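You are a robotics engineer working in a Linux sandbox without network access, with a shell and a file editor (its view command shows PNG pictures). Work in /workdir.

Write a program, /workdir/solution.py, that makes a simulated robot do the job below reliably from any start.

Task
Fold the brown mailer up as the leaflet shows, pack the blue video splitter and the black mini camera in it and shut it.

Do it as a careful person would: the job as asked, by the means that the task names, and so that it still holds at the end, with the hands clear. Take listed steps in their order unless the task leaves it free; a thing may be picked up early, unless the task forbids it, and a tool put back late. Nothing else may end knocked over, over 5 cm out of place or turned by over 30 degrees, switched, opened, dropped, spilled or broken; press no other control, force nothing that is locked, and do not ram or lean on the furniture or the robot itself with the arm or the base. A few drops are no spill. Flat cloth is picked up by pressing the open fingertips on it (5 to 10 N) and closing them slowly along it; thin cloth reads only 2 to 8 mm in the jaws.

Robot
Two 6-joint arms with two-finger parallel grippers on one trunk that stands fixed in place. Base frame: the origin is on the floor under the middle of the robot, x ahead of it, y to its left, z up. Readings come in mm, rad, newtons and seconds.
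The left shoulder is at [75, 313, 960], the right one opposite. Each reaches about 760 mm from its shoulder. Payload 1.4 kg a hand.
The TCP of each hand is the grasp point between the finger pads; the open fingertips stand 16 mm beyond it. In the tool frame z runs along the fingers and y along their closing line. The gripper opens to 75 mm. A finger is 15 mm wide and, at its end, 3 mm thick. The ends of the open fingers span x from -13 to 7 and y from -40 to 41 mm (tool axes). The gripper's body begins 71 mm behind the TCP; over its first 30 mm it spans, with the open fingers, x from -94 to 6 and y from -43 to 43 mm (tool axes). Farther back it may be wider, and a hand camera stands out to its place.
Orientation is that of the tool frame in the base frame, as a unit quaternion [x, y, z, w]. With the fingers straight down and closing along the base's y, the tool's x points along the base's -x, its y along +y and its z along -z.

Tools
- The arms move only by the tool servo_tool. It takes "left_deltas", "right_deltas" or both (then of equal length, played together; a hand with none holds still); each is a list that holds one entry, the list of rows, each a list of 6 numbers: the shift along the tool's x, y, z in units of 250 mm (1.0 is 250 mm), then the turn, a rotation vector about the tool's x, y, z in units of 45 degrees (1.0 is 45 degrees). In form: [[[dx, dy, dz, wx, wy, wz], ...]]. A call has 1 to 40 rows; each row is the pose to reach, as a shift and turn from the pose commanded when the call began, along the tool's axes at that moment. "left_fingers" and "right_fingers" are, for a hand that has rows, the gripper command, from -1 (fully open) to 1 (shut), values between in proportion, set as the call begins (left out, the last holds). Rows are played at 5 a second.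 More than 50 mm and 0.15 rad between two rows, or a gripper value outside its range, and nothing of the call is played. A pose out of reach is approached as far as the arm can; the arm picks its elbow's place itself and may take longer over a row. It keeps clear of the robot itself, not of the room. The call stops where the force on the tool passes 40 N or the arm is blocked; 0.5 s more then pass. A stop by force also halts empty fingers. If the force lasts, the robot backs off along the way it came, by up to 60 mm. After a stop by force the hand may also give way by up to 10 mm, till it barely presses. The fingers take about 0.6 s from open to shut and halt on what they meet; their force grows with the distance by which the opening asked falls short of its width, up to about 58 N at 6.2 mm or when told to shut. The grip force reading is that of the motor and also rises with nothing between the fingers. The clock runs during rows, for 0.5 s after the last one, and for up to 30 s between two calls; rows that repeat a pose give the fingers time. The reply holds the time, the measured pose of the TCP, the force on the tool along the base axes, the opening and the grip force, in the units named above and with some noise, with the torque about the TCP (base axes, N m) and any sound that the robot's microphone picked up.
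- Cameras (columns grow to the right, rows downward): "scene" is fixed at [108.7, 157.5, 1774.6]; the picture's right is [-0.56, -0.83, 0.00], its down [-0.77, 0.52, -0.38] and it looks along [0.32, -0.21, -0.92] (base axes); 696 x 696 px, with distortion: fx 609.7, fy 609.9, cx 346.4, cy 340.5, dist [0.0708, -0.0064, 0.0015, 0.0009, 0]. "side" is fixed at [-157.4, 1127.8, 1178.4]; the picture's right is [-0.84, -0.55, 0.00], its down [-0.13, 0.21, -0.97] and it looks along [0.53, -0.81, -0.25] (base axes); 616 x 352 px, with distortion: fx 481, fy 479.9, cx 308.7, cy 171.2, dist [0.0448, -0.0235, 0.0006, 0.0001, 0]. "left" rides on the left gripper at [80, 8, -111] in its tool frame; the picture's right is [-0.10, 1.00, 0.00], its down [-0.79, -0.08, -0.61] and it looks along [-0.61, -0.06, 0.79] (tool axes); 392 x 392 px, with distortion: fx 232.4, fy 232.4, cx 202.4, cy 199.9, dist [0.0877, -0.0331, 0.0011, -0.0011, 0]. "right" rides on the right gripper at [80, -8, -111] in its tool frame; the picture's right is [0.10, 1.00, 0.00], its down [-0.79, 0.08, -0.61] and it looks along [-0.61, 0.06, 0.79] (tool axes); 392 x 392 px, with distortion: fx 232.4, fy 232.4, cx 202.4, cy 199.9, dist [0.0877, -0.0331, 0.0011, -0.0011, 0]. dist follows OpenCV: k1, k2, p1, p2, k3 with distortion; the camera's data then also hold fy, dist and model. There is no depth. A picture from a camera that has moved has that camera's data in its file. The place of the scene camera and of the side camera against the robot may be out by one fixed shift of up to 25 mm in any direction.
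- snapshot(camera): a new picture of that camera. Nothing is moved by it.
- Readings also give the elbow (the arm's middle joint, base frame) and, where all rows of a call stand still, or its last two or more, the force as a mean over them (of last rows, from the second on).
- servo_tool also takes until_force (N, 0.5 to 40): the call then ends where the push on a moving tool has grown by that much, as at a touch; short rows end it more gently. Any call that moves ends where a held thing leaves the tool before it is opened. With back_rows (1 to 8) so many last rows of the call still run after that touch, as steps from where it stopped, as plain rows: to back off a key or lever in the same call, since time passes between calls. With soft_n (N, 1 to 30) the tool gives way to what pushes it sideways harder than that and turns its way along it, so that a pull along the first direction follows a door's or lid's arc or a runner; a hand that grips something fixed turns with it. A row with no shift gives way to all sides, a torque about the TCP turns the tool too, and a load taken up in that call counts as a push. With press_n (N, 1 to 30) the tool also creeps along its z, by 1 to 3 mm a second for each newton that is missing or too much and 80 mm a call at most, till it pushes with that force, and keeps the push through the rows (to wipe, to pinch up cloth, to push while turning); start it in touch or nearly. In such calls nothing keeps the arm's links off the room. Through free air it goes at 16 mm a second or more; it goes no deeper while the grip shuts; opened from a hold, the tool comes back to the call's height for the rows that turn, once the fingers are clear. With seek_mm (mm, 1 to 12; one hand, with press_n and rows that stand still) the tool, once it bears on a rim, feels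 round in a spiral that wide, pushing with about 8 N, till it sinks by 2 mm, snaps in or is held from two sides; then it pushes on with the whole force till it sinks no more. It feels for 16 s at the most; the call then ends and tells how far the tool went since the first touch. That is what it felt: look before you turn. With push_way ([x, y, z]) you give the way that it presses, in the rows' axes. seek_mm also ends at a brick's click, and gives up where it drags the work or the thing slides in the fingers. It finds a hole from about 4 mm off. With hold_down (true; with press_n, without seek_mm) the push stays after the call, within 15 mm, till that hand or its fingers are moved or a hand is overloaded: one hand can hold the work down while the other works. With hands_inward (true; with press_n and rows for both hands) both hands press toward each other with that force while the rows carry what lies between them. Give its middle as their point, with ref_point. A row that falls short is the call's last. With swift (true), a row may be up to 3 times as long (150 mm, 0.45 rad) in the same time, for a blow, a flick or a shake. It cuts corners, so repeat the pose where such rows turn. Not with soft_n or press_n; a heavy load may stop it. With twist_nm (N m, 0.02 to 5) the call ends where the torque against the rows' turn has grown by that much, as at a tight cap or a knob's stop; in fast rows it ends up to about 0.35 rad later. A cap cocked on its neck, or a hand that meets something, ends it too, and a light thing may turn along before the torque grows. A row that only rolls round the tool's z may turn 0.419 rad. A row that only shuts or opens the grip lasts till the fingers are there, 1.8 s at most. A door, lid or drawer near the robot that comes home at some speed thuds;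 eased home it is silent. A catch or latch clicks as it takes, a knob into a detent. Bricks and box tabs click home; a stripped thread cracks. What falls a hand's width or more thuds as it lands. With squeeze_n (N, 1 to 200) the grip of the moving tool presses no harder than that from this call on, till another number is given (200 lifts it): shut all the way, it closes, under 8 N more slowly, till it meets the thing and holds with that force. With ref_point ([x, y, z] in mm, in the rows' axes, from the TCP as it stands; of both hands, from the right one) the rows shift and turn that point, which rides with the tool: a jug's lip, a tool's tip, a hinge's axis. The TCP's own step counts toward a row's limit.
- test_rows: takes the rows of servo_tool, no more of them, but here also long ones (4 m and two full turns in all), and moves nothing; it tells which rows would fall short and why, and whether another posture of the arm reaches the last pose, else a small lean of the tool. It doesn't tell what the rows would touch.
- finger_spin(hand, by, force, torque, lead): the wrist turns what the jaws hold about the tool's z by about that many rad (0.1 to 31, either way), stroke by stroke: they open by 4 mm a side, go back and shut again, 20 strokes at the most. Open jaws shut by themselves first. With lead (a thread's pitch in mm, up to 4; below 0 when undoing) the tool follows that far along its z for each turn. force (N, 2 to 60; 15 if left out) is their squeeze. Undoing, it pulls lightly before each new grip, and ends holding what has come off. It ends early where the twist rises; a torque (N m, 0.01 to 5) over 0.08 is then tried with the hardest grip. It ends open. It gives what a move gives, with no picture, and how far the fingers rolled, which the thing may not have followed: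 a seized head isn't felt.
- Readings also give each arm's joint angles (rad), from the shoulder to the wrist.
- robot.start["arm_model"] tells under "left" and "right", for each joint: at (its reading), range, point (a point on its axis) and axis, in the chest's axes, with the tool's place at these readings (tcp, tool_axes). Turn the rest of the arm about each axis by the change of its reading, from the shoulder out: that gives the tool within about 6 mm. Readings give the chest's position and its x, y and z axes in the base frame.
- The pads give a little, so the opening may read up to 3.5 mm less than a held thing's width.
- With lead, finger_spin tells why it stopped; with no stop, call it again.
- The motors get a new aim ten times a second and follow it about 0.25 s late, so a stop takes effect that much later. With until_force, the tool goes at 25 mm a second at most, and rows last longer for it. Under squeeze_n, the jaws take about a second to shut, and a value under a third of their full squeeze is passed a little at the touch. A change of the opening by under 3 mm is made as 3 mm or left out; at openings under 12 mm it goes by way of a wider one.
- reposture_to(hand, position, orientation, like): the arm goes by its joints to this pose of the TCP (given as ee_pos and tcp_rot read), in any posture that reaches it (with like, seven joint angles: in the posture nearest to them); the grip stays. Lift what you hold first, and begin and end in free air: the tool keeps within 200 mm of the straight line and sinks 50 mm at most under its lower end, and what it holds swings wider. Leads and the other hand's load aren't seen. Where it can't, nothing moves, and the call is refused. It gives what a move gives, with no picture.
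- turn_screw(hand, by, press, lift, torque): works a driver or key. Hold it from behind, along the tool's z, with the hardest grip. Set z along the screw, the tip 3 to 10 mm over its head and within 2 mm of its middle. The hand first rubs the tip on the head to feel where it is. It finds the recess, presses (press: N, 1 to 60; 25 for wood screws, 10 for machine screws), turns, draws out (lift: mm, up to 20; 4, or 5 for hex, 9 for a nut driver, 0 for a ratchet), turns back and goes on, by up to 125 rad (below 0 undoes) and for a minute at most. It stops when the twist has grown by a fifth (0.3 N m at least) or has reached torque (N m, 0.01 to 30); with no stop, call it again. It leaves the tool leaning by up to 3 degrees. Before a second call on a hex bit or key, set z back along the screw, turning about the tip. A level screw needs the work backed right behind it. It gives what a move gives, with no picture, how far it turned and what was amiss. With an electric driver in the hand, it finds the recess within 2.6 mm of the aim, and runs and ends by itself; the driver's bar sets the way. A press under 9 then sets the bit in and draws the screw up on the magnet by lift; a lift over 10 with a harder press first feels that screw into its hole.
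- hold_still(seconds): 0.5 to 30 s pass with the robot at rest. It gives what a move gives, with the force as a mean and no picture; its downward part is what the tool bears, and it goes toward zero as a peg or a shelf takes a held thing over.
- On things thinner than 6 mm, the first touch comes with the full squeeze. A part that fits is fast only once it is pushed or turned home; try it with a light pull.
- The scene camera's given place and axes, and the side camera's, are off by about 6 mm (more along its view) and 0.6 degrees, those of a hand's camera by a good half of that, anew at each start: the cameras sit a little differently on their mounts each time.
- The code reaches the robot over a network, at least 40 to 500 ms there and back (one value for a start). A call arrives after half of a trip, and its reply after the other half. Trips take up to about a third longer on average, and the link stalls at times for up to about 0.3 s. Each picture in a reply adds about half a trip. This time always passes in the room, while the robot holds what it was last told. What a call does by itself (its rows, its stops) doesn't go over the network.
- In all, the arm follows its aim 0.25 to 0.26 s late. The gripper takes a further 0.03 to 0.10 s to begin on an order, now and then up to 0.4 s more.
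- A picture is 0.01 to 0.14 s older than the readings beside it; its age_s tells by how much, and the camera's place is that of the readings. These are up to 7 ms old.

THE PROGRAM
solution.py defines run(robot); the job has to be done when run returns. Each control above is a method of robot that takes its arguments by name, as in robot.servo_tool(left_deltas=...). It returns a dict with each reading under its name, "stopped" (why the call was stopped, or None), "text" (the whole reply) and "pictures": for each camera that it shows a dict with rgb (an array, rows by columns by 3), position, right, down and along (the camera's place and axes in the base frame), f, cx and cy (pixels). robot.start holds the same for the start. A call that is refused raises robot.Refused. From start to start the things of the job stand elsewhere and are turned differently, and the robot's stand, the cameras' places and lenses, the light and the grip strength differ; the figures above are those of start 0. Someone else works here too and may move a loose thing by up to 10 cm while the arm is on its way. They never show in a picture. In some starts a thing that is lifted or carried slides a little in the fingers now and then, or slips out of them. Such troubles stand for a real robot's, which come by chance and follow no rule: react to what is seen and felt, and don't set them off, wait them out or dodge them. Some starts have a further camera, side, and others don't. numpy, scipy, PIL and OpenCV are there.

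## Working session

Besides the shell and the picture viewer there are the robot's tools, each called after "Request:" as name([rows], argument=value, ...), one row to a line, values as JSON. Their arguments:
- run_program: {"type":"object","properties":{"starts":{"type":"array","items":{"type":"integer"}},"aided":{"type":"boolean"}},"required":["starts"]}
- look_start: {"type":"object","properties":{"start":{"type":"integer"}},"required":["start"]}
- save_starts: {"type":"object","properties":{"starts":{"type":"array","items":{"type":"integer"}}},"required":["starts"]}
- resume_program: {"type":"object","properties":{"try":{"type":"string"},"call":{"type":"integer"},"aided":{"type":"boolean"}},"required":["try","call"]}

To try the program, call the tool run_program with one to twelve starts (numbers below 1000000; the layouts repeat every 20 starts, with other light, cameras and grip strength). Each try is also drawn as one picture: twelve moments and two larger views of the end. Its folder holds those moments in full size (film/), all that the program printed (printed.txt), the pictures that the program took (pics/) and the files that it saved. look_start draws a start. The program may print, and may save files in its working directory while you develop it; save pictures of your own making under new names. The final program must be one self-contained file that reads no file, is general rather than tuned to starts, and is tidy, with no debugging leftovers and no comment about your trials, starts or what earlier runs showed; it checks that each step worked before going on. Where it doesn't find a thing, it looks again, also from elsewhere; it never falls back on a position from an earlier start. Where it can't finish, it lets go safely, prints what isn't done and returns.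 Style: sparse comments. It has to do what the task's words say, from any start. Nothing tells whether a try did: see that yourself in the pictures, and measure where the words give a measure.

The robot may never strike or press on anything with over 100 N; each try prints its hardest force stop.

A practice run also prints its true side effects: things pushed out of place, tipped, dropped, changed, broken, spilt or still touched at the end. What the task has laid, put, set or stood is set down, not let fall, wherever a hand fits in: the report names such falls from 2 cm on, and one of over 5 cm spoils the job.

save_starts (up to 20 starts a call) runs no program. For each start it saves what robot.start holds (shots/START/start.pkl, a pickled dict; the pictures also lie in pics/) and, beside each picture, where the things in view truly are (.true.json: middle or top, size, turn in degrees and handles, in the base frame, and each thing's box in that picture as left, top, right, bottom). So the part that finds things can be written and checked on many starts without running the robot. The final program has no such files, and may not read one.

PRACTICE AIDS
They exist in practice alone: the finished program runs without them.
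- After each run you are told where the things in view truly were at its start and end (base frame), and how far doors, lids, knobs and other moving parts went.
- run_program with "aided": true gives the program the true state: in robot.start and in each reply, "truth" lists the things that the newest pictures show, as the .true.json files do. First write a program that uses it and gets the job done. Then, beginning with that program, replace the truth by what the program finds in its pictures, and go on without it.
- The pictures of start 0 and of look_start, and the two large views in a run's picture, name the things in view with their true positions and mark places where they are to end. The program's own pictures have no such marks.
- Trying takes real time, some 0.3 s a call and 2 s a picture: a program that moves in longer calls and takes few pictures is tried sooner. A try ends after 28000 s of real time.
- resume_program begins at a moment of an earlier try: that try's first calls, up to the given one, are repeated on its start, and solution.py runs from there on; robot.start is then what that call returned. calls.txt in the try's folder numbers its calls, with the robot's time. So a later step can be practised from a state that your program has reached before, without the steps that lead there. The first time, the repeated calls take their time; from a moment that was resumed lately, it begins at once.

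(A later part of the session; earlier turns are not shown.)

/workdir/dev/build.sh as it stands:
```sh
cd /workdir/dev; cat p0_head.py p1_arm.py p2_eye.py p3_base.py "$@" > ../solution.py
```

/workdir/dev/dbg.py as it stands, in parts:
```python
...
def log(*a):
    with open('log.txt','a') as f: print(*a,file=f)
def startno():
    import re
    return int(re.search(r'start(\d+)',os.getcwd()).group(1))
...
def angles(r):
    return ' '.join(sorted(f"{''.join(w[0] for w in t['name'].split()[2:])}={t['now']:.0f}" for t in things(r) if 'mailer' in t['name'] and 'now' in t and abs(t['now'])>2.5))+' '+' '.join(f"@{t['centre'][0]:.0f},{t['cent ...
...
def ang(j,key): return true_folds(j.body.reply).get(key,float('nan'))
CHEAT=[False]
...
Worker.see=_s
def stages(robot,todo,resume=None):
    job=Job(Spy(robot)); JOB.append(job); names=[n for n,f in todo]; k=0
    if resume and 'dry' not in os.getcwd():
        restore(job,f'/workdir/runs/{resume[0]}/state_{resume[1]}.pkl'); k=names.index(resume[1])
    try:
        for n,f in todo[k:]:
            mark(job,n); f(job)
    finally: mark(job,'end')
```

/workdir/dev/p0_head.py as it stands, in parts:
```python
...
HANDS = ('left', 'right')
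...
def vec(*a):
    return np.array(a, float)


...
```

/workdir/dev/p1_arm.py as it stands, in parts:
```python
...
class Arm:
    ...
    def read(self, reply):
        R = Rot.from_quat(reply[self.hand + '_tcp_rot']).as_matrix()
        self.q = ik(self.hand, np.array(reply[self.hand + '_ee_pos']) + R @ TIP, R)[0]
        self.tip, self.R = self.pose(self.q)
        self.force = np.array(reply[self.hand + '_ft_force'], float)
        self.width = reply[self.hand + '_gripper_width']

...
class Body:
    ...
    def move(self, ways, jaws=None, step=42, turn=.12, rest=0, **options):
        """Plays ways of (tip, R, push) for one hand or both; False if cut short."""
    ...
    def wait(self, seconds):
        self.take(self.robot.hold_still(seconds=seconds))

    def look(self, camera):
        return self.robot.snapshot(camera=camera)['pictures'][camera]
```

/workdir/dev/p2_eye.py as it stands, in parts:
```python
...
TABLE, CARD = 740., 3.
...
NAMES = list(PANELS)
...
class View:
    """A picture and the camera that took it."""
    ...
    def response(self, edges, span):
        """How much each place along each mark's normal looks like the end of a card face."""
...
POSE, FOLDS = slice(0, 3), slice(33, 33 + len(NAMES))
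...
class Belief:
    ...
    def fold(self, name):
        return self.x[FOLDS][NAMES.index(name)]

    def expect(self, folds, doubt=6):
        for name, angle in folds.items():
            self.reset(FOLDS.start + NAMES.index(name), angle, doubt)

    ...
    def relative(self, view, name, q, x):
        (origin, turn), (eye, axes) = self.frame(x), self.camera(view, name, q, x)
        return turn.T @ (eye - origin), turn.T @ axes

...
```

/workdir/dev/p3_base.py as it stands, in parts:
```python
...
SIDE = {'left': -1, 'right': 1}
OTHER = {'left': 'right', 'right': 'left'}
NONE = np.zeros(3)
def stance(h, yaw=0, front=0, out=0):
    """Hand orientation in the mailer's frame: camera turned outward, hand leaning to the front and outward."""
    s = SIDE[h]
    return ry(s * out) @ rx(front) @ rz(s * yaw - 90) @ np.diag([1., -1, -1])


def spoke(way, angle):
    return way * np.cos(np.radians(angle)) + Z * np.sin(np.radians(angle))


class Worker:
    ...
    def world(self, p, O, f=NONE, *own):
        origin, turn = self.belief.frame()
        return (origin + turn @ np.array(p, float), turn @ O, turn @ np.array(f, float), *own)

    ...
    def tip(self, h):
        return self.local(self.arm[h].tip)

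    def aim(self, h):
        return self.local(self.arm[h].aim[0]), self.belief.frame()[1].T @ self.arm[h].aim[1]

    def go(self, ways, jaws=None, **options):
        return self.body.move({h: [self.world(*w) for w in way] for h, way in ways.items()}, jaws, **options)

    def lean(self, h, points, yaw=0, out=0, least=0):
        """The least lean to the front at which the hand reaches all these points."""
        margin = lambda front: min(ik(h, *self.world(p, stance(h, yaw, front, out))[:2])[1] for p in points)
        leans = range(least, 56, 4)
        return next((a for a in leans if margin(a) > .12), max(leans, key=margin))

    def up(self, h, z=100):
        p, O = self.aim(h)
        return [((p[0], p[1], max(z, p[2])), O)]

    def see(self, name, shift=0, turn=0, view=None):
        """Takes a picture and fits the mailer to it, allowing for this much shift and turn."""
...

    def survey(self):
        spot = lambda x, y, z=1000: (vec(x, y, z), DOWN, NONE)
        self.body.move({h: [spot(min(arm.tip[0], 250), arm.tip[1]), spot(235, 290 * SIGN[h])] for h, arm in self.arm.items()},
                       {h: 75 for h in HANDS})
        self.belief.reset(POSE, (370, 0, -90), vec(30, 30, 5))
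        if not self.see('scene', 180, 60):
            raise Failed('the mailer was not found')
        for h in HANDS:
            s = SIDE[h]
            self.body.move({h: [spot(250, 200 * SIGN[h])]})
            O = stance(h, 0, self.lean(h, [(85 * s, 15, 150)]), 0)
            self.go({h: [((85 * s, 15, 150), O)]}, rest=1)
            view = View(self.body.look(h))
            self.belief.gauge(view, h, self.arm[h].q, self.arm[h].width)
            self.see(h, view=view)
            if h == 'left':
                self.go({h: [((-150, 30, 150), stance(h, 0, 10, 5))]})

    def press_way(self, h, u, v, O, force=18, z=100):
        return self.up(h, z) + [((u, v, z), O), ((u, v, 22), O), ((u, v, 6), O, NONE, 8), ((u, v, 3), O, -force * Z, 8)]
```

```bash
cd /workdir/dev; python3 - <<'E'
s=open('p2_eye.py').read()
s+='''
    def scan(self, view, name, q, x, panel, angles):
        """The angle of this panel's fold that explains the picture best, and by what lead over distant ones."""
        x, seat, scores = x.copy(), self.relative(view, name, q, x), []
        for x[FOLDS.start + NAMES.index(panel)] in angles:
            edges = view.edges(x[FOLDS], *seat)
            _, value, clear = view.response(edges, 2) if len(edges.number) else (0, np.zeros((0, 1)), np.zeros((0, 1)))
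            scores.append((value.max(1) - .35 * clear.any(1)).sum())
        best = np.argmax(scores)
        return angles[best], scores[best] - max(np.array(scores)[np.abs(angles - angles[best]) > 14], default=0)
'''
open('p2_eye.py','w').write(s)
s=open('p3_base.py').read()
s=s.replace('''    def survey(self):''','''    def measure(self, name, panel, low, high):
        """The angle of a fold that may lie anywhere in this range."""
        belief, view = self.belief, View(self.body.look(name))
        self.see(name, 5, 2, view)
        q = self.arm[name].q if name in HANDS else None
        angle, self.lead = belief.scan(view, name, q, belief.x, panel, np.arange(low, high + 1, 3.))
        belief.expect({panel: angle}, 3)
        self.see(name, view=view)
        return belief.fold(panel)

    def survey(self):''')
open('p3_base.py','w').write(s)
s=open('dbg.py').read()
s=s.replace("def stages(",'''_meas=Worker.measure
def _me(self,name,panel,*a):
    if 'dry' in os.getcwd(): self.lead=9; return self.belief.fold(panel)
    c=CHEAT[0]; CHEAT[0]=False; r=_meas(self,name,panel,*a); CHEAT[0]=c; t=ang(self,panel)
    log('  MEASURE',name,panel,'%.0f true %.0f lead %.1f'%(r,t,self.lead))
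    if c and t==t: self.belief.expect({panel:t},1.5); return t
    return r
Worker.measure=_me
def stages(''')
open('dbg.py','w').write(s)
E
cat > p4_fold.py <<'E'


# ---------------------------------------------------------------- folding

class Folder(Worker):
    def pry(self, h, hinge, way, length, O, force, lift, upto=60):
        """Lands beside a flat panel, leans on its edge and raises it by friction."""
        hinge, edge = hinge * (1, 1, 0), length + 2.7
        spot = hinge + way * (edge + 6)
        self.go({h: [(spot + 35 * Z, O), (spot + 10 * Z, O, NONE, 15)]}, {h: 0}, rest=1)
        self.see(h, 3, 1)
        self.go({h: [(spot + 2 * Z, O, NONE, 5), (spot, O, -2 * Z, 5)]})
        hinge[2] = self.tip(h)[2]
        for k in range(4):
            self.go({h: [(hinge + way * (edge - 2), O, -(3 + 1.5 * k) * way - (2 - .4 * k) * Z, 3)]})
            reach = (self.tip(h) - hinge) @ way
            if reach < edge + 1:
                break
        row = lambda a: (hinge + spoke(way, a) * (reach - 4), O, -force * spoke(way, a) + spoke(way, a + 90) * lift * min(1, a / 10))
        self.go({h: [(hinge + way * (reach - 4), O, -force * way - 2 * Z, 3)] + [row(a) for a in (5, 10, 15, 20)]}, step=7)
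        if np.linalg.norm(self.tip(h) - hinge) > reach - 16:
            self.go({h: [row(a) for a in np.linspace(28, upto, 5)]}, step=12)
        end = self.tip(h)
        self.go({h: [(end + 2 * Z, O), (end + 10 * Z + 12 * way, O), (spot + 8 * way + Z * length * .8, O)]}, step=20)

    def arc(self, hinge, way, length, angles, O, push, overlap=13):
        """Carries a raised panel round its crease: by its edge while it rises, by its face from there on."""
        def row(a):
            p = length * spoke(way, a) - overlap * Z + 4 * way if a < 90 else (length - overlap) * spoke(way, a) + 4 * spoke(way, a - 90)
            return np.maximum(hinge + p, (-999, -999, 6)), O(a), push * spoke(way, a + 90)
        return [row(a) for a in angles]

    def back_ear(self, h):
        s, o, name = SIDE[h], OTHER[h], h + ' back ear'
        hinge, way = vec(105 * s, 82, CARD / 2), s * U
        front = self.lean(h, [(172 * s, 82, 90), (65 * s, 82, 90)], out=10, least=4)
        O = lambda a: stance(h, 0, front, np.interp(a, (0, 15, 90, 150), (7, 16, 16, 5)))
        hold = stance(o, 15, self.lean(o, [(-55 * s, 40, 100)], 15, 12), 12)
        self.go({h: self.up(h) + [((170 * s, 82, 90), O(0))], o: self.press_way(o, -55 * s, 40, hold)}, {h: 0, o: 0})
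        self.pry(h, hinge, way, 54, O(0), 6, 1.5)
        self.belief.expect({name: 27}, 10)
        a = self.measure(h, name, 0, 60)
        rows = self.arc(hinge, way, 54, np.linspace(a, 170, 10), O, 2)
        self.go({h: [(rows[0][0] + 16 * way, O(a))] + rows + [((65 * s, 82, 7), O(170), -4 * Z)]}, step=20, rest=5)
        self.go({h: self.arc(hinge, way, 54, (150, 125, 100, 80), O, 0) + [((128 * s, 82, 85), O(0))]}, step=25)
        self.belief.expect({name: 92}, 6)
        self.measure(h, name, 0, 120)

    def ear_pose(self, h, wall, front):
        """The hand on a back ear, with the back wall at this angle."""
        O = stance(h, 0, front)
        return vec(105 * SIDE[h], 59, 1.5) + 52 * spoke(V, 46 + wall) + 10 * O[:, 2], O

    def take_ear(self, h, front, also=None):
        p, O = self.ear_pose(h, self.belief.fold('back'), front)
        self.go({h: self.up(h, 110) + [(p - 75 * O[:, 2], O), (p - 40 * O[:, 2], O)], **(also or {})}, {h: 45}, rest=1)
        self.see(h, 3, 1)
        self.go({h: [(self.ear_pose(h, self.belief.fold('back'), front)[0], O)]}, step=20)
        self.go({}, {h: 0}, squeeze_n=12, rest=4)

    def raise_back(self):
        front = self.lean('right', [(105, 95, 90)], least=0)
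        self.take_ear('right', front)
        pull = lambda a, f: (*self.ear_pose('right', a, max(front, a / 2.6)), f * spoke(V, 136 + a))
        hold = stance('left', 0, self.lean('left', [(-35, 5, 100)], out=8, least=12), 8)
        self.go({'left': self.press_way('left', -35, 5, hold, 20)}, {'left': 0}, squeeze_n=200)
        self.go({'right': [pull(a, 6) for a in (12, 25, 40, 55, 70, 80)]}, step=12, rest=4)
        self.go({'right': [pull(60, 0), pull(42, -1)]}, step=12)
        self.belief.expect({'back': 42}, 6)
        self.measure('scene', 'back', 0, 70)

    def square_up(self, goal):
        self.take_ear('left', self.lean('left', [(-105, 65, 110)], least=12))
        ends, start = {h: self.aim(h) for h in HANDS}, self.belief.x[POSE].copy()
        ways = {h: [] for h in HANDS}
        for k in np.linspace(.25, 1, 4):
            self.belief.x[POSE] = start + (goal - start) * k
            for h in HANDS:
                ways[h].append(self.world(ends[h][0], stance(h, 0, 16)))
        self.body.move(ways, step=15, turn=.06, rest=2)
        self.go({}, {h: 45 for h in HANDS}, rest=2, squeeze_n=200)
        self.go({h: [(ends[h][0] - 70 * stance(h, 0, 16)[:, 2], stance(h, 0, 16))] for h in HANDS})
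        self.see('left', 12, 4)
        self.see('right', 3, 1)

    def front_wall(self):
        h, o = 'left', 'right'
        hold, low = stance(o, 90, 0, 25), stance(h, 90, 6, 5)
        self.go({h: self.up(h, 110) + [((-120, -50, 110), stance(h, 60, 6, 15)), ((-30, -136, 80), low)],
                 o: self.up(o, 110) + [((130, 10, 115), hold), ((50, 12, 100), hold), ((50, 12, 22), hold), ((50, 12, 6), hold, NONE, 8),
                                       ((50, 12, 3), hold, -22 * Z, 8)]}, {h: 0, o: 60})
        self.pry(h, vec(-30, -59, 0), -V, 68, low, 8, 3.7)
        self.belief.expect({'front': 27}, 10)
        a = self.measure(h, 'front', 0, 60)
        hinge = vec(-65, -59, CARD / 2)
        O = lambda a: stance(h, 90, np.interp(a, (20, 90, 150), (16, 16, 5)), np.interp(a, (20, 90), (10, 25)))
        rows = self.arc(hinge, -V, 68, np.linspace(a, 125, 8), O, 4.5)
        self.go({h: [(rows[0][0] - 16 * V + 20 * Z, O(a)), (rows[0][0] - 16 * V, O(a))] + rows}, step=20)
        self.go({h: rows[-1:] * 4 + self.arc(hinge, -V, 68, (140, 155, 170), O, 5) + [((-65, -5, 7), O(170), -8 * Z)],
                 o: [((50, 12, 3), hold, -5 * Z), ((55, 20, 45), hold), ((70, 20, 90), hold), ((130, 10, 130), hold)]}, step=25)
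        self.body.wait(2)
        self.go({h: self.arc(hinge, -V, 68, (150, 125, 100, 80), O, 0) + [((-75, -85, 105), O(80))]}, step=25)
        self.belief.expect({'front': 92}, 6)
        self.measure(h, 'front', 0, 120)

    def front_ear(self, h):
        s, o, name = SIDE[h], OTHER[h], h + ' front ear'
        hold, O = stance(o, 90, 0, 20), stance(h, 10, 8, 10)
        grip = vec(-65 * s, -59, 1.5) + 42 * spoke(-V, self.belief.fold('front'))
        at = lambda out, back, z=44: ((s * (105 + out), -59 + back, z), O)
        self.go({o: self.up(o, 110) + [(grip + 66 * Z, hold)], h: self.up(h, 110) + [at(38, -42, 110)]}, {o: 50, h: 0}, rest=1)
        self.see(o, 5, 2)
        self.go({o: [(grip, hold)]}, step=25)
        self.go({}, {o: 0}, rest=3)
        self.go({o: [(grip, hold, -10 * Z)]})
        self.see(h, 3, 1)
        path = [at(38, -42), at(38, -15), at(30, 10), at(15, 27), at(0, 32), at(-20, 28), at(-34, 18)]
        self.go({h: path + [(*at(-39, 8), -3 * V)]}, step=20, rest=6)
        self.go({h: path[:3:-1] + [at(16, 32), at(20, 28, 110)], o: [(grip, hold, -10 * Z)]}, step=25)
        self.go({o: [(grip, hold)]}, {o: 45}, rest=1)
        self.go({o: [(grip + 66 * Z, hold)]})
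        self.belief.expect({name: 92}, 6)
        self.measure(h, name, 0, 120)

    def hold_back_wall(self):
        hold = stance('left', 0, 22, 3)
        self.go({'left': self.up('left', 110) + [((-130, -10, 115), hold)]}, {'left': 0})
        self.take_ear('right', self.lean('right', [(105, 65, 110)], least=16))
        self.go({'left': self.press_way('left', -40, -5, hold, 20, 110)}, {'left': 0})
        self.go({'right': [(*self.ear_pose('right', a, f), 5 * spoke(V, 136 + a)) for a, f in ((50, 20), (65, 30), (80, 38), (92, 40))]}, step=12)
        self.go({'right': [(*self.ear_pose('right', 92, 40), -14 * Z - 3 * V)]}, {'right': 0}, squeeze_n=200, rest=2)
        self.belief.expect({'back': 90}, 3)

    def side_wall(self, h):
        s, v = SIDE[h], -12
        way = s * U
        O = lambda out, front=18: stance(h, 0, front, out)
        self.go({h: self.up(h, 110) + [((200 * s, v - 10, 110), O(5)), ((258 * s, v, 60), O(5, 6))]}, {h: 0})
        self.pry(h, vec(183 * s, v, 0), way, 66.5, O(5, 6), 6, 2, 68)
        self.belief.expect({h + ' inner': 27}, 10)
        self.belief.expect({h + ' top': 5, h + ' outer': 2}, 4)
        self.measure(h, h + ' inner', 0, 60)
        foot = vec(108.5 * s, v, 0)
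        P = lambda a, r, out=12: (foot + r * spoke(way, a), O(out), 1.2 * spoke(way, a + 90))
        self.go({h: [((256 * s, v, 20), O(12)), P(9, 136), P(20, 132), P(35, 128), P(52, 122), P(70, 116), P(85, 110, 6)]}, step=20)
        half = 26
        self.go({h: [((s * (110 + half), v, 108), O(0), -1.5 * way)]}, {h: 2 * half}, rest=1, step=10)
        lead = lambda u, z, f=NONE: ((s * (u + half + 2), v, z), O(0), f)
        self.go({h: [lead(90, 104, -2 * way), lead(72, 92, -2 * way - Z), lead(60, 75, -way - 3 * Z)]}, step=12)
        self.go({h: [lead(58, 55, -3 * Z), lead(60, 36, -2 * Z)]}, step=10)
        self.go({h: [((s * 98, v, 30), O(0))]}, {h: 26}, step=6)
        self.go({h: [((s * 105, v, 26), O(0))]}, {h: 0}, step=4, rest=3)
        self.belief.expect({h + ' outer': 90, h + ' top': 90, h + ' inner': 90, h + ' front ear': 90, h + ' back ear': 90}, 2)
E
sed -i '/^class Job(Worker): pass/d' dbg.py
cat > m5.py <<'E'
class Job(Folder): pass
CHEAT[0]=True
SHY={0:578,1:478,2:578,3:528,4:528,5:528,6:478,7:528,8:528,9:428,10:578,11:428,12:578,13:428,14:578,15:528,16:528,17:528,18:478,19:528}
def snap(j,*cams):
    for c in cams:
        if c in j.body.robot.start['pictures']: j.body.look(c)
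def sideR(j):
    j.go({'left':[((-105,-12,26),stance('left',0,18,0),-14*Z)]})
    p,O=j.aim('right'); j.go({'right':[(p,O)]},{'right':30},rest=2); j.go({'right':[(p-40*O[:,2]+25*Z,O),(p-50*O[:,2]+70*Z,stance('right',0,25))]})
    snap(j,'scene','side')
    j.side_wall('right'); snap(j,'scene','side')
def free(j):
    j.go({h:[j.aim(h)] for h in HANDS},{h:35 for h in HANDS},rest=2)
    j.go({h:[(j.aim(h)[0]+(0,-25,85),j.aim(h)[1])] for h in HANDS}); snap(j,'scene','side','left','right')
TODO=[('survey',lambda j:j.survey()),('earR',lambda j:j.back_ear('right')),('earL',lambda j:j.back_ear('left')),('raise',lambda j:j.raise_back()),
 ('square',lambda j:j.square_up(vec(385,SHY[startno()%20]-441,-90))),('front',lambda j:j.front_wall()),('fearL',lambda j:j.front_ear('left')),('fearR',lambda j:j.front_ear('right')),
 ('hold',lambda j:j.hold_back_wall()),('sideL',lambda j:(j.side_wall('left'),snap(j,'scene','side'))),('sideR',sideR),('free',free)]
def run(robot): stages(robot,TODO)
E
sh build.sh p4_fold.py dbg.py m5.py; python3 dry.py 0 3 13 4 2
```

```text
   back_ear:6 arms -2 rail rail 5 of 13
   front_wall:12 left platform 7
start 0 time 212 calls 100
   back_ear:6 arms -3 rail rail 5 of 13
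   pry:16 arms 8 body wrist 5 of 5
   front_wall:12 left platform 8
start 3 time 211 calls 100
   back_ear:6 arms -3 rail rail 5 of 13
   pry:16 arms 2 wrist wrist 5 of 5
   front_wall:12 left platform 8
   hold_back_wall:6 right platform 15
start 13 time 211 calls 100
   back_ear:6 arms 2 rail rail 5 of 14
   pry:16 arms 8 body wrist 5 of 5
   front_wall:12 left platform 8
start 4 time 213 calls 100
   survey:2 left margin 0.02 row 1 [-0.9, 0.43, 1.17, 1.52, 1.57, -0.9] [256.0, 600.0, 1013.0]
   survey:2 right margin 0.02 row 1 [0.87, 0.35, 1.24, 1.52, 1.57, 0.87] [251.0, -20.0, 1022.0]
   back_ear:6 arms -3 rail rail 4 of 12
   raise_back:5 left platform 0
   raise_back:6 right platform 0
   raise_back:7 right platform 8
   take_ear:2 left platform 1
   front_wall:12 left platform 7
start 2 time 213 calls 100
```

```bash
cd /workdir; for r in 010_start0 009_start3; do echo == $r; grep -v TEXT runs/$r/log.txt | cut -c1-170 | grep -E "square|take_ear|hold_back|front_|side_wall|locate" | head -24; done
```

```text
== 010_start0
== 009_start3
== square call 20 wall 82
take_ear:2 #21 44s L -42,-5,1 e-7,-10,-2 F-1,-2,23 w0 | R 105,95,28 e-0,-0,-1 F0,-1,2 w45 lbe=93 rbe=28 @355,18,-100
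take_ear:3 #22 48s R 107,93,24 e2,-2,-5 F1,-2,0 w0 lbe=93 rbe=28 @355,18,-100
square_up:5 #23 51s R 121,-6,26 e16,-45,-13 F-2,2,-1 w0 lbe=93 rbe=28 @355,18,-100
square_up:6 #24 53s R 103,74,44 e-2,8,1 F-0,0,-0 w0 lbe=93 rbe=28 @355,18,-100
take_ear:2 #25 56s L -105,63,40 e-0,-3,-4 F-2,-6,0 w45 lbe=93 rbe=28 @356,22,-100
take_ear:3 #26 60s L -108,64,40 e-3,-2,-4 F-2,-1,1 w3 lbe=89 rbe=28 @355,17,-100
square_up:17 #27 61s L -105,64,42 e0,-1,-2 F-1,-3,-0 w3 | R 106,67,43 e1,-0,-0 F2,-3,0 w0 lbe=87 rbe=28 @382,25,-92 tilt 1
square_up:18 #28 63s L -106,66,42 e-1,-0,-2 F1,1,0 w44 | R 106,67,43 e1,-0,-0 F-0,-2,0 w46 lbe=87 rbe=28 @382,25,-92
square_up:19 #29 64s L -105,57,103 e0,-1,0 F-1,-2,-1 w44 | R 105,59,102 e0,0,-0 F-1,2,-1 w46 lbe=87 rbe=28 @382,25,-92
front_wall:4 #32 70s L -37,-137,57 e-2,-2,-3 F-0,-1,2 w0 | R 42,19,3 e2,-6,-0 F-0,0,23 w0 lbe=87 rbe=28 @382,25,-92
front_wall:10 #40 80s L -65,-110,51 e10,32,1 F2,1,-0 w0 | R 67,17,4 e7,-8,1 F-0,-1,21 w0 rbe=28 @384,25,-93
front_wall:12 #41 83s L -65,21,63 e10,46,23 F-0,-2,2 w0 lbe=87 rbe=28 @384,25,-93
front_wall:13 #42 86s L -72,17,12 e3,25,4 F-0,-3,1 w0 | R 171,-21,129 e1,-1,-1 F-0,-1,-1 w0 lbe=87 rbe=28 @384,25,-93
front_wall:16 #44 95s L -67,-54,121 e8,26,11 F-3,-1,-2 w0 lbe=87 rbe=28 @384,25,-93
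front_ear:7 #47 100s L -133,-70,116 e8,24,6 F1,2,0 w0 | R 70,-56,35 e-0,-1,-1 F-0,0,0 w60 lbe=87 rbe=28 @384,25,-93
front_ear:9 #48 101s R 72,-60,33 e2,-1,-3 F-2,3,-2 w0 lbe=87 rbe=28 @384,25,-93
front_ear:10 #49 102s L -130,-58,44 e10,36,6 F1,-1,1 w0 | R 86,-73,22 e16,-14,-14 F-0,-0,1 w0 lbe=87 rbe=28 @384,25,-93
front_ear:11 #50 107s L -61,-37,48 e5,15,10 F1,3,-1 w0 lbe=87 rbe=28 @384,25,-93
front_ear:12 #51 109s L -98,10,130 e7,24,20 F0,-1,-1 w0 lbe=87 rbe=28 @384,25,-93
front_ear:13 #52 111s R 74,-62,32 e4,-3,-4 F-1,0,-1 w50 lbe=87 rbe=28 @384,25,-93
front_ear:14 #53 112s R 72,-59,111 e2,0,1 F0,1,-2 w50 lbe=87 rbe=28 @384,25,-93
front_ear:7 #54 115s L -58,-20,49 e12,35,13 F0,-1,2 w60 | R 142,-96,109 e2,-1,-1 F-1,2,-1 w0 lbe=87 rbe=28 @384,25,-93
front_ear:9 #55 117s L -60,-25,48 e10,34,12 F1,2,-0 w0 lbe=87 rbe=28 @384,25,-93
```

```bash
cd /workdir/dev; python3 - <<'E'
s=open('p4_fold.py').read()
a=s.index("    def take_ear("); b=s.index("    def front_wall(")
s=s[:a]+'''    def ear_lean(self, h, wall):
        return self.lean(h, [self.ear_pose(h, wall, 0)[0] + Z * z for z in (0, 60)], least=int(max(wall - 52, -12)))

    def raise_back(self, target, goal=None):
        """Both hands take the back wall by its ears and turn it up, stroke by stroke, carrying the mailer to the goal."""
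        wall = self.belief.fold('back')
        lean = {h: self.ear_lean(h, wall) for h in HANDS}
        pose = lambda h, more=0: self.ear_pose(h, wall + more, lean[h] + more)
        off = lambda h, d: (pose(h)[0] - d * pose(h)[1][:, 2], pose(h)[1])
        self.go({h: self.up(h, 110) + [off(h, 80), off(h, 40)] for h in HANDS}, {h: 45 for h in HANDS}, rest=1)
        for h in HANDS:
            self.see(h, 3, 1)
        wall = self.belief.fold('back')
        self.go({h: [pose(h)] for h in HANDS}, step=20)
        self.go({}, {h: 0 for h in HANDS}, rest=3)
        start = self.belief.x[POSE].copy()
        while True:
            gain, ways = min(target - wall, 50 - max(lean.values())), {h: [] for h in HANDS}
            for k in np.linspace(.125, 1, 8):
                if goal is not None:
                    self.belief.x[POSE] = start + (goal - start) * np.clip((k - .25) / .75, 0, 1)
                for h in HANDS:
                    ways[h].append(self.world(*pose(h, gain * min(1, k * 1.15)), -2.5 * Z))
            self.body.move(ways, step=25, rest=2)
            wall, goal, lean = wall + gain, None, {h: a + gain for h, a in lean.items()}
            self.belief.expect({'back': wall}, 4)
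            if wall > target - 3:
                return lean
            for h in HANDS:
                self.go({h: [pose(h)]}, {h: 24}, rest=1)
                lean[h] = self.ear_lean(h, wall)
                self.go({h: [pose(h)]})
                self.go({}, {h: 0}, rest=3)

    def leave_ears(self, hands):
        self.go({h: [self.aim(h)] for h in hands}, {h: 35 for h in hands}, rest=2)
        self.go({h: [(self.aim(h)[0] - 55 * self.aim(h)[1][:, 2] + 40 * Z, self.aim(h)[1])] for h in hands})

    def square_up(self, goal):
        lean = self.raise_back(85, goal)
        self.go({h: [self.ear_pose(h, 85 - less, lean[h] - less) for less in (10, 20, 30)] for h in HANDS})
        self.leave_ears(HANDS)
        self.belief.expect({'back': 44}, 6)
        self.see('left', 12, 4)
        self.measure('right', 'back', 0, 70)

'''+s[b:]
a=s.index("    def hold_back_wall("); b=s.index("    def side_wall(")
s=s[:a]+'''    def hold_back_wall(self):
        self.raise_back(91)
        self.go({'right': [(*self.aim('right'), -14 * Z)]})
        self.leave_ears(['left'])

'''+s[b:]
s=s.replace("hold = stance(o, 15, self.lean(o, [(-55 * s, 40, 100)], 15, 12), 12)","hold = stance(o, 15, self.lean(o, [(-62 * s, 40, 100)], 15, 14), 14)")
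s=s.replace("o: self.press_way(o, -55 * s, 40, hold)}","o: self.up(o) * 3 + self.press_way(o, -62 * s, 40, hold)}")
s=s.replace("np.interp(a, (20, 90, 150), (16, 16, 5))","np.interp(a, (25, 60, 90, 150), (8, 14, 14, 5))")
open('p4_fold.py','w').write(s)
s=open('m5.py').read()
s=s.replace("('raise',lambda j:j.raise_back()),","")
open('m5.py','w').write(s)
E
sh build.sh p4_fold.py dbg.py m5.py; python3 dry.py 0 3 13 4 2
```

```text
start 0 time 223 calls 109
   pry:16 arms 8 body wrist 5 of 5
start 3 time 212 calls 102
   pry:16 arms 2 wrist wrist 5 of 5
start 13 time 213 calls 102
   pry:16 arms 8 body wrist 5 of 5
start 4 time 223 calls 109
   survey:2 left margin 0.02 row 1 [-0.9, 0.43, 1.17, 1.52, 1.57, -0.9] [256.0, 600.0, 1013.0]
   survey:2 right margin 0.02 row 1 [0.87, 0.35, 1.24, 1.52, 1.57, 0.87] [251.0, -20.0, 1022.0]
start 2 time 223 calls 109
```

Request:
run_program(starts=[0,4,2], aided=true)

```text
start 0: the program ran to its end; ended at 268 s after 148 calls; force stops 1, the hardest at 40 N; side effects: none; picture: runs/013_start0/film.png
truly, at the start (base frame, mm): brown mailer middle [388.0, 78.0, 741.0], turned -107.0 degrees; blue video splitter middle [634.0, -148.0, 750.0], turned 117.0 degrees; brown mailer inside top [392.0, 77.0, 743.0], turned -107.0 degrees; black mini camera middle [640.0, 245.0, 751.0], turned -14.0 degrees; folded work shorts middle [408.0, 578.0, 764.0], turned -89.0 degrees; folded work shorts middle [402.0, 569.0, 748.0], turned -91.0 degrees; top tool cabinet drawer middle [551.0, -600.0, 872.0], slid to 0.0 (shut 0.0, open 375.0); second tool cabinet drawer middle [551.0, -600.0, 779.0], slid to 0.0 (shut 0.0, open 375.0); brown mailer left front ear middle [337.0, 230.0, 741.0], turned to -0.0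 degrees (shut 90.0, open 0.0); brown mailer left inner wall middle [450.0, 286.0, 741.0], turned to 0.0 degrees (shut 90.0, open 0.0); brown mailer right inner wall middle [326.0, -129.0, 741.0], turned to 0.0 degrees (shut 90.0, open 0.0); brown mailer left wall top middle [439.0, 251.0, 741.0], turned to 0.0 degrees (shut 90.0, open 0.0); brown mailer left outer wall middle [428.0, 215.0, 741.0], turned to -0.0 degrees (shut 90.0, open 0.0); brown mailer right wall top middle [337.0, -94.0, 741.0], turned to 0.0 degrees (shut 90.0, open 0.0); third tool cabinet drawer middle [551.0, -600.0, 685.0], slid to 0.0 (shut 0.0, open 375.0)
truly, at the end (base frame, mm): brown mailer middle [383.0, 133.0, 741.0], turned -86.0 degrees; blue video splitter middle [633.0, -151.0, 750.0], turned 120.0 degrees; brown mailer inside top [387.0, 134.0, 743.0], turned -86.0 degrees; black mini camera middle [640.0, 245.0, 751.0], turned -14.0 degrees; brown mailer right front ear middle [301.0, -4.0, 742.0], turned to 0.4 degrees (shut 90.0, open 0.0); brown mailer right outer wall middle [393.0, -9.0, 742.0], turned to 0.1 degrees (shut 90.0, open 0.0); brown mailer left front ear middle [283.0, 258.0, 742.0], turned to 0.9 degrees (shut 90.0, open 0.0); brown mailer left back ear middle [441.0, 243.0, 783.0], turned to 89.2 degrees (shut 90.0, open 0.0); brown mailer right back ear middle [456.0, 35.0, 783.0], turned to 92.8 degrees (shut 90.0, open 0.0); brown mailer left outer wall middle [373.0, 275.0, 742.0], turned to 0.0 degrees (shut 90.0, open 0.0); brown mailer right wall top middle [396.0, -46.0, 742.0], turned to -0.1 degrees (shut 90.0, open 0.0); brown mailer left wall top middle [370.0, 313.0, 742.0], turned to 0.4 degrees (shut 90.0, open 0.0); brown mailer front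 wall middle [291.0, 127.0, 742.0], turned to 0.2 degrees (shut 90.0, open 0.0); brown mailer right inner wall middle [399.0, -83.0, 742.0], turned to 0.0 degrees (shut 90.0, open 0.0); brown mailer left inner wall middle [368.0, 349.0, 742.0], turned to 0.4 degrees (shut 90.0, open 0.0); brown mailer back wall middle [468.0, 139.0, 764.0], turned to 41.8 degrees (shut 90.0, open 0.0)
truly, parts that move: top tool cabinet drawer slides from 0 (shut) to 375 (open) mm: 0 at the start, 0 to 0 on the way, 0 at the end; second tool cabinet drawer slides from 0 (shut) to 375 (open) mm: 0 at the start, 0 to 0 on the way, 0 at the end; brown mailer left front ear turns from 90 (shut) to 0 (open) degrees: -0 at the start, -0 to 1 on the way, 0.9 at the end; brown mailer left inner wall turns from 90 (shut) to 0 (open) degrees: 0 at the start, 0 to 0.5 on the way, 0.4 at the end; brown mailer right inner wall turns from 90 (shut) to 0 (open) degrees: 0 at the start, 0 to 3.5 on the way, 0 at the end; brown mailer left wall top turns from 90 (shut) to 0 (open) degrees: 0 at the start, -0.1 to 0.4 on the way, 0.4 at the end; brown mailer left outer wall turns from 90 (shut) to 0 (open) degrees: -0 at the start, -0 to 0.4 on the way, 0 at the end; brown mailer right wall top turns from 90 (shut) to 0 (open) degrees: 0 at the start, -0.2 to 3.8 on the way, -0.1 at the end

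start 4: the program ran to its end; ended at 236 s after 154 calls; force stops 1, the hardest at 40 N; side effects: none; picture: runs/013_start4/film.png
truly, at the start (base frame, mm): brown mailer middle [441.0, 12.0, 741.0], turned -61.0 degrees; blue video splitter middle [674.0, -166.0, 750.0], turned 27.0 degrees; brown mailer inside top [444.0, 14.0, 743.0], turned -61.0 degrees; black mini camera middle [668.0, 292.0, 751.0], turned 23.0 degrees; brown mailer front wall middle [360.0, -34.0, 741.0], turned to 0.0 degrees (shut 90.0, open 0.0); brown mailer right front ear middle [425.0, -148.0, 741.0], turned to -0.0 degrees (shut 90.0, open 0.0); folded work shorts middle [458.0, 528.0, 764.0], turned -89.0 degrees; folded work shorts middle [452.0, 519.0, 748.0], turned -91.0 degrees; brown mailer right outer wall middle [511.0, -113.0, 741.0], turned to -0.0 degrees (shut 90.0, open 0.0); brown mailer left front ear middle [296.0, 81.0, 741.0], turned to -0.0 degrees (shut 90.0, open 0.0); brown mailer right wall top middle [529.0, -145.0, 741.0], turned to 0.0 degrees (shut 90.0, open 0.0); brown mailer right inner wall middle [547.0, -177.0, 741.0], turned to 0.0 degrees (shut 90.0, open 0.0); brown mailer left inner wall middle [334.0, 200.0, 741.0], turned to 0.0 degrees (shut 90.0, open 0.0); brown mailer left outer wall middle [371.0, 136.0, 741.0], turned to -0.0 degrees (shut 90.0, open 0.0); brown mailer back wall middle [522.0, 57.0, 741.0], turned to -0.0 degrees (shut 90.0, open 0.0); brown mailer right back ear middle [585.0, -58.0, 741.0], turned to 0.0 degrees (shut 90.0, open 0.0)
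truly, at the end (base frame, mm): brown mailer middle [377.0, 121.0, 741.0], turned -92.0 degrees; blue video splitter middle [674.0, -166.0, 750.0], turned 27.0 degrees; brown mailer inside top [381.0, 121.0, 743.0], turned -92.0 degrees; black mini camera middle [668.0, 292.0, 751.0], turned 23.0 degrees; brown mailer right front ear middle [281.0, -7.0, 742.0], turned to 0.8 degrees (shut 90.0, open 0.0); brown mailer right outer wall middle [372.0, -22.0, 742.0], turned to 0.2 degrees (shut 90.0, open 0.0); brown mailer right wall top middle [370.0, -59.0, 742.0], turned to 0.0 degrees (shut 90.0, open 0.0); brown mailer right back ear middle [447.0, 13.0, 781.0], turned to 88.7 degrees (shut 90.0, open 0.0); brown mailer left back ear middle [455.0, 230.0, 780.0], turned to 74.0 degrees (shut 90.0, open 0.0); brown mailer front wall middle [284.0, 124.0, 742.0], turned to 0.1 degrees (shut 90.0, open 0.0); brown mailer right inner wall middle [369.0, -96.0, 742.0], turned to -0.0 degrees (shut 90.0, open 0.0); brown mailer left outer wall middle [382.0, 263.0, 742.0], turned to 0.0 degrees (shut 90.0, open 0.0); brown mailer left front ear middle [290.0, 255.0, 742.0], turned to 0.2 degrees (shut 90.0, open 0.0); brown mailer back wall middle [465.0, 118.0, 759.0], turned to 30.6 degrees (shut 90.0, open 0.0); brown mailer left wall top middle [384.0, 301.0, 742.0], turned to 0.0 degrees (shut 90.0, open 0.0); brown mailer left inner wall middle [385.0, 337.0, 742.0], turned to 0.0 degrees (shut 90.0, open 0.0)
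truly, parts that move: brown mailer front wall turns from 90 (shut) to 0 (open) degrees: 0 at the start, -0.1 to 0.4 on the way, 0.1 at the end; brown mailer right front ear turns from 90 (shut) to 0 (open) degrees: -0 at the start, -0 to 1.3 on the way, 0.8 at the end; brown mailer right outer wall turns from 90 (shut) to 0 (open) degrees: -0 at the start, -0 to 0.2 on the way, 0.2 at the end; brown mailer left front ear turns from 90 (shut) to 0 (open) degrees: -0 at the start, -0 to 0.2 on the way, 0.2 at the end; brown mailer right wall top turns from 90 (shut) to 0 (open) degrees: 0 at the start, 0 to 0.1 on the way, 0 at the end; brown mailer right inner wall turns from 90 (shut) to 0 (open) degrees: 0 at the start, -0.1 to 0 on the way, -0 at the end; brown mailer left inner wall turns from 90 (shut) to 0 (open) degrees: 0 at the start, 0 to 0 on the way, 0 at the end; brown mailer left outer wall turns from 90 (shut) to 0 (open) degrees: -0 at the start, -0 to 0.2 on the way, 0 at the end

start 2: the program ran to its end; ended at 260 s after 146 calls; force stops 0; side effects: none; picture: runs/013_start2/film.png
truly, at the start (base frame, mm): brown mailer middle [278.0, 110.0, 741.0], turned -84.0 degrees; blue video splitter middle [457.0, -160.0, 750.0], turned -155.0 degrees; brown mailer inside top [282.0, 111.0, 743.0], turned -84.0 degrees; black mini camera middle [500.0, 337.0, 751.0], turned -38.0 degrees; brown mailer right outer wall middle [294.0, -31.0, 741.0], turned to -0.0 degrees (shut 90.0, open 0.0); brown mailer right wall top middle [299.0, -68.0, 741.0], turned to 0.0 degrees (shut 90.0, open 0.0); folded work shorts middle [358.0, 578.0, 764.0], turned -89.0 degrees; brown mailer right inner wall middle [303.0, -105.0,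 741.0], turned to 0.0 degrees (shut 90.0, open 0.0); brown mailer right front ear middle [202.0, -30.0, 741.0], turned to -0.0 degrees (shut 90.0, open 0.0); folded work shorts middle [352.0, 569.0, 748.0], turned -91.0 degrees; brown mailer right back ear middle [384.0, -10.0, 741.0], turned to 0.0 degrees (shut 90.0, open 0.0); brown mailer front wall middle [186.0, 100.0, 741.0], turned to 0.0 degrees (shut 90.0, open 0.0); brown mailer back wall middle [371.0, 121.0, 741.0], turned to -0.0 degrees (shut 90.0, open 0.0); brown mailer right lid wing middle [476.0, 10.0, 741.0], turned to 0.0 degrees (shut 90.0, open 0.0); brown mailer lid middle [462.0, 131.0, 741.0], turned to -0.0 degrees (shut 90.0, open 0.0); brown mailer left inner wall middle [254.0, 326.0, 741.0], turned to 0.0 degrees (shut 90.0, open 0.0)
truly, at the end (base frame, mm): brown mailer middle [352.0, 181.0, 754.0], turned -91.0 degrees; blue video splitter middle [457.0, -160.0, 750.0], turned -155.0 degrees; brown mailer inside top [356.0, 181.0, 754.0], turned -91.0 degrees; black mini camera middle [499.0, 340.0, 751.0], turned -41.0 degrees; brown mailer right front ear middle [260.0, 52.0, 773.0], turned to 0.4 degrees (shut 90.0, open 0.0); brown mailer right outer wall middle [349.0, 39.0, 754.0], turned to 0.0 degrees (shut 90.0, open 0.0); brown mailer right wall top middle [348.0, 2.0, 754.0], turned to -0.6 degrees (shut 90.0, open 0.0); brown mailer front wall middle [261.0, 183.0, 773.0], turned to 0.9 degrees (shut 90.0, open 0.0); brown mailer right back ear middle [436.0, 76.0, 772.0], turned to 91.7 degrees (shut 90.0, open 0.0); brown mailer right inner wall middle [348.0, -35.0, 753.0], turned to -0.3 degrees (shut 90.0, open 0.0); brown mailer left front ear middle [265.0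, 314.0, 772.0], turned to 0.3 degrees (shut 90.0, open 0.0); brown mailer left outer wall middle [355.0, 324.0, 754.0], turned to 0.1 degrees (shut 90.0, open 0.0); brown mailer left wall top middle [355.0, 361.0, 754.0], turned to -0.0 degrees (shut 90.0, open 0.0); brown mailer back wall middle [444.0, 180.0, 747.0], turned to 19.6 degrees (shut 90.0, open 0.0); brown mailer left back ear middle [444.0, 311.0, 746.0], turned to 0.2 degrees (shut 90.0, open 0.0); brown mailer left inner wall middle [356.0, 398.0, 754.0], turned to -0.0 degrees (shut 90.0, open 0.0)
truly, parts that move: brown mailer right outer wall turns from 90 (shut) to 0 (open) degrees: -0 at the start, -0 to 5.9 on the way, 0 at the end; brown mailer right wall top turns from 90 (shut) to 0 (open) degrees: 0 at the start, -0.6 to 4.4 on the way, -0.6 at the end; brown mailer right inner wall turns from 90 (shut) to 0 (open) degrees: 0 at the start, -0.5 to 4 on the way, -0.3 at the end; brown mailer right front ear turns from 90 (shut) to 0 (open) degrees: -0 at the start, -0 to 0.5 on the way, 0.4 at the end; brown mailer right back ear turns from 90 (shut) to 0 (open) degrees: 0 at the start, 0 to 172 on the way, 91.7 at the end; brown mailer front wall turns from 90 (shut) to 0 (open) degrees: 0 at the start, -0.1 to 1 on the way, 0.9 at the end; brown mailer back wall turns from 90 (shut) to 0 (open) degrees: -0 at the start, -0.1 to 52.1 on the way, 19.6 at the end; brown mailer right lid wing turns from 90 (shut) to 0 (open) degrees: 0 at the start, 0 to 0.1 on the way, 0.1 at the end
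```

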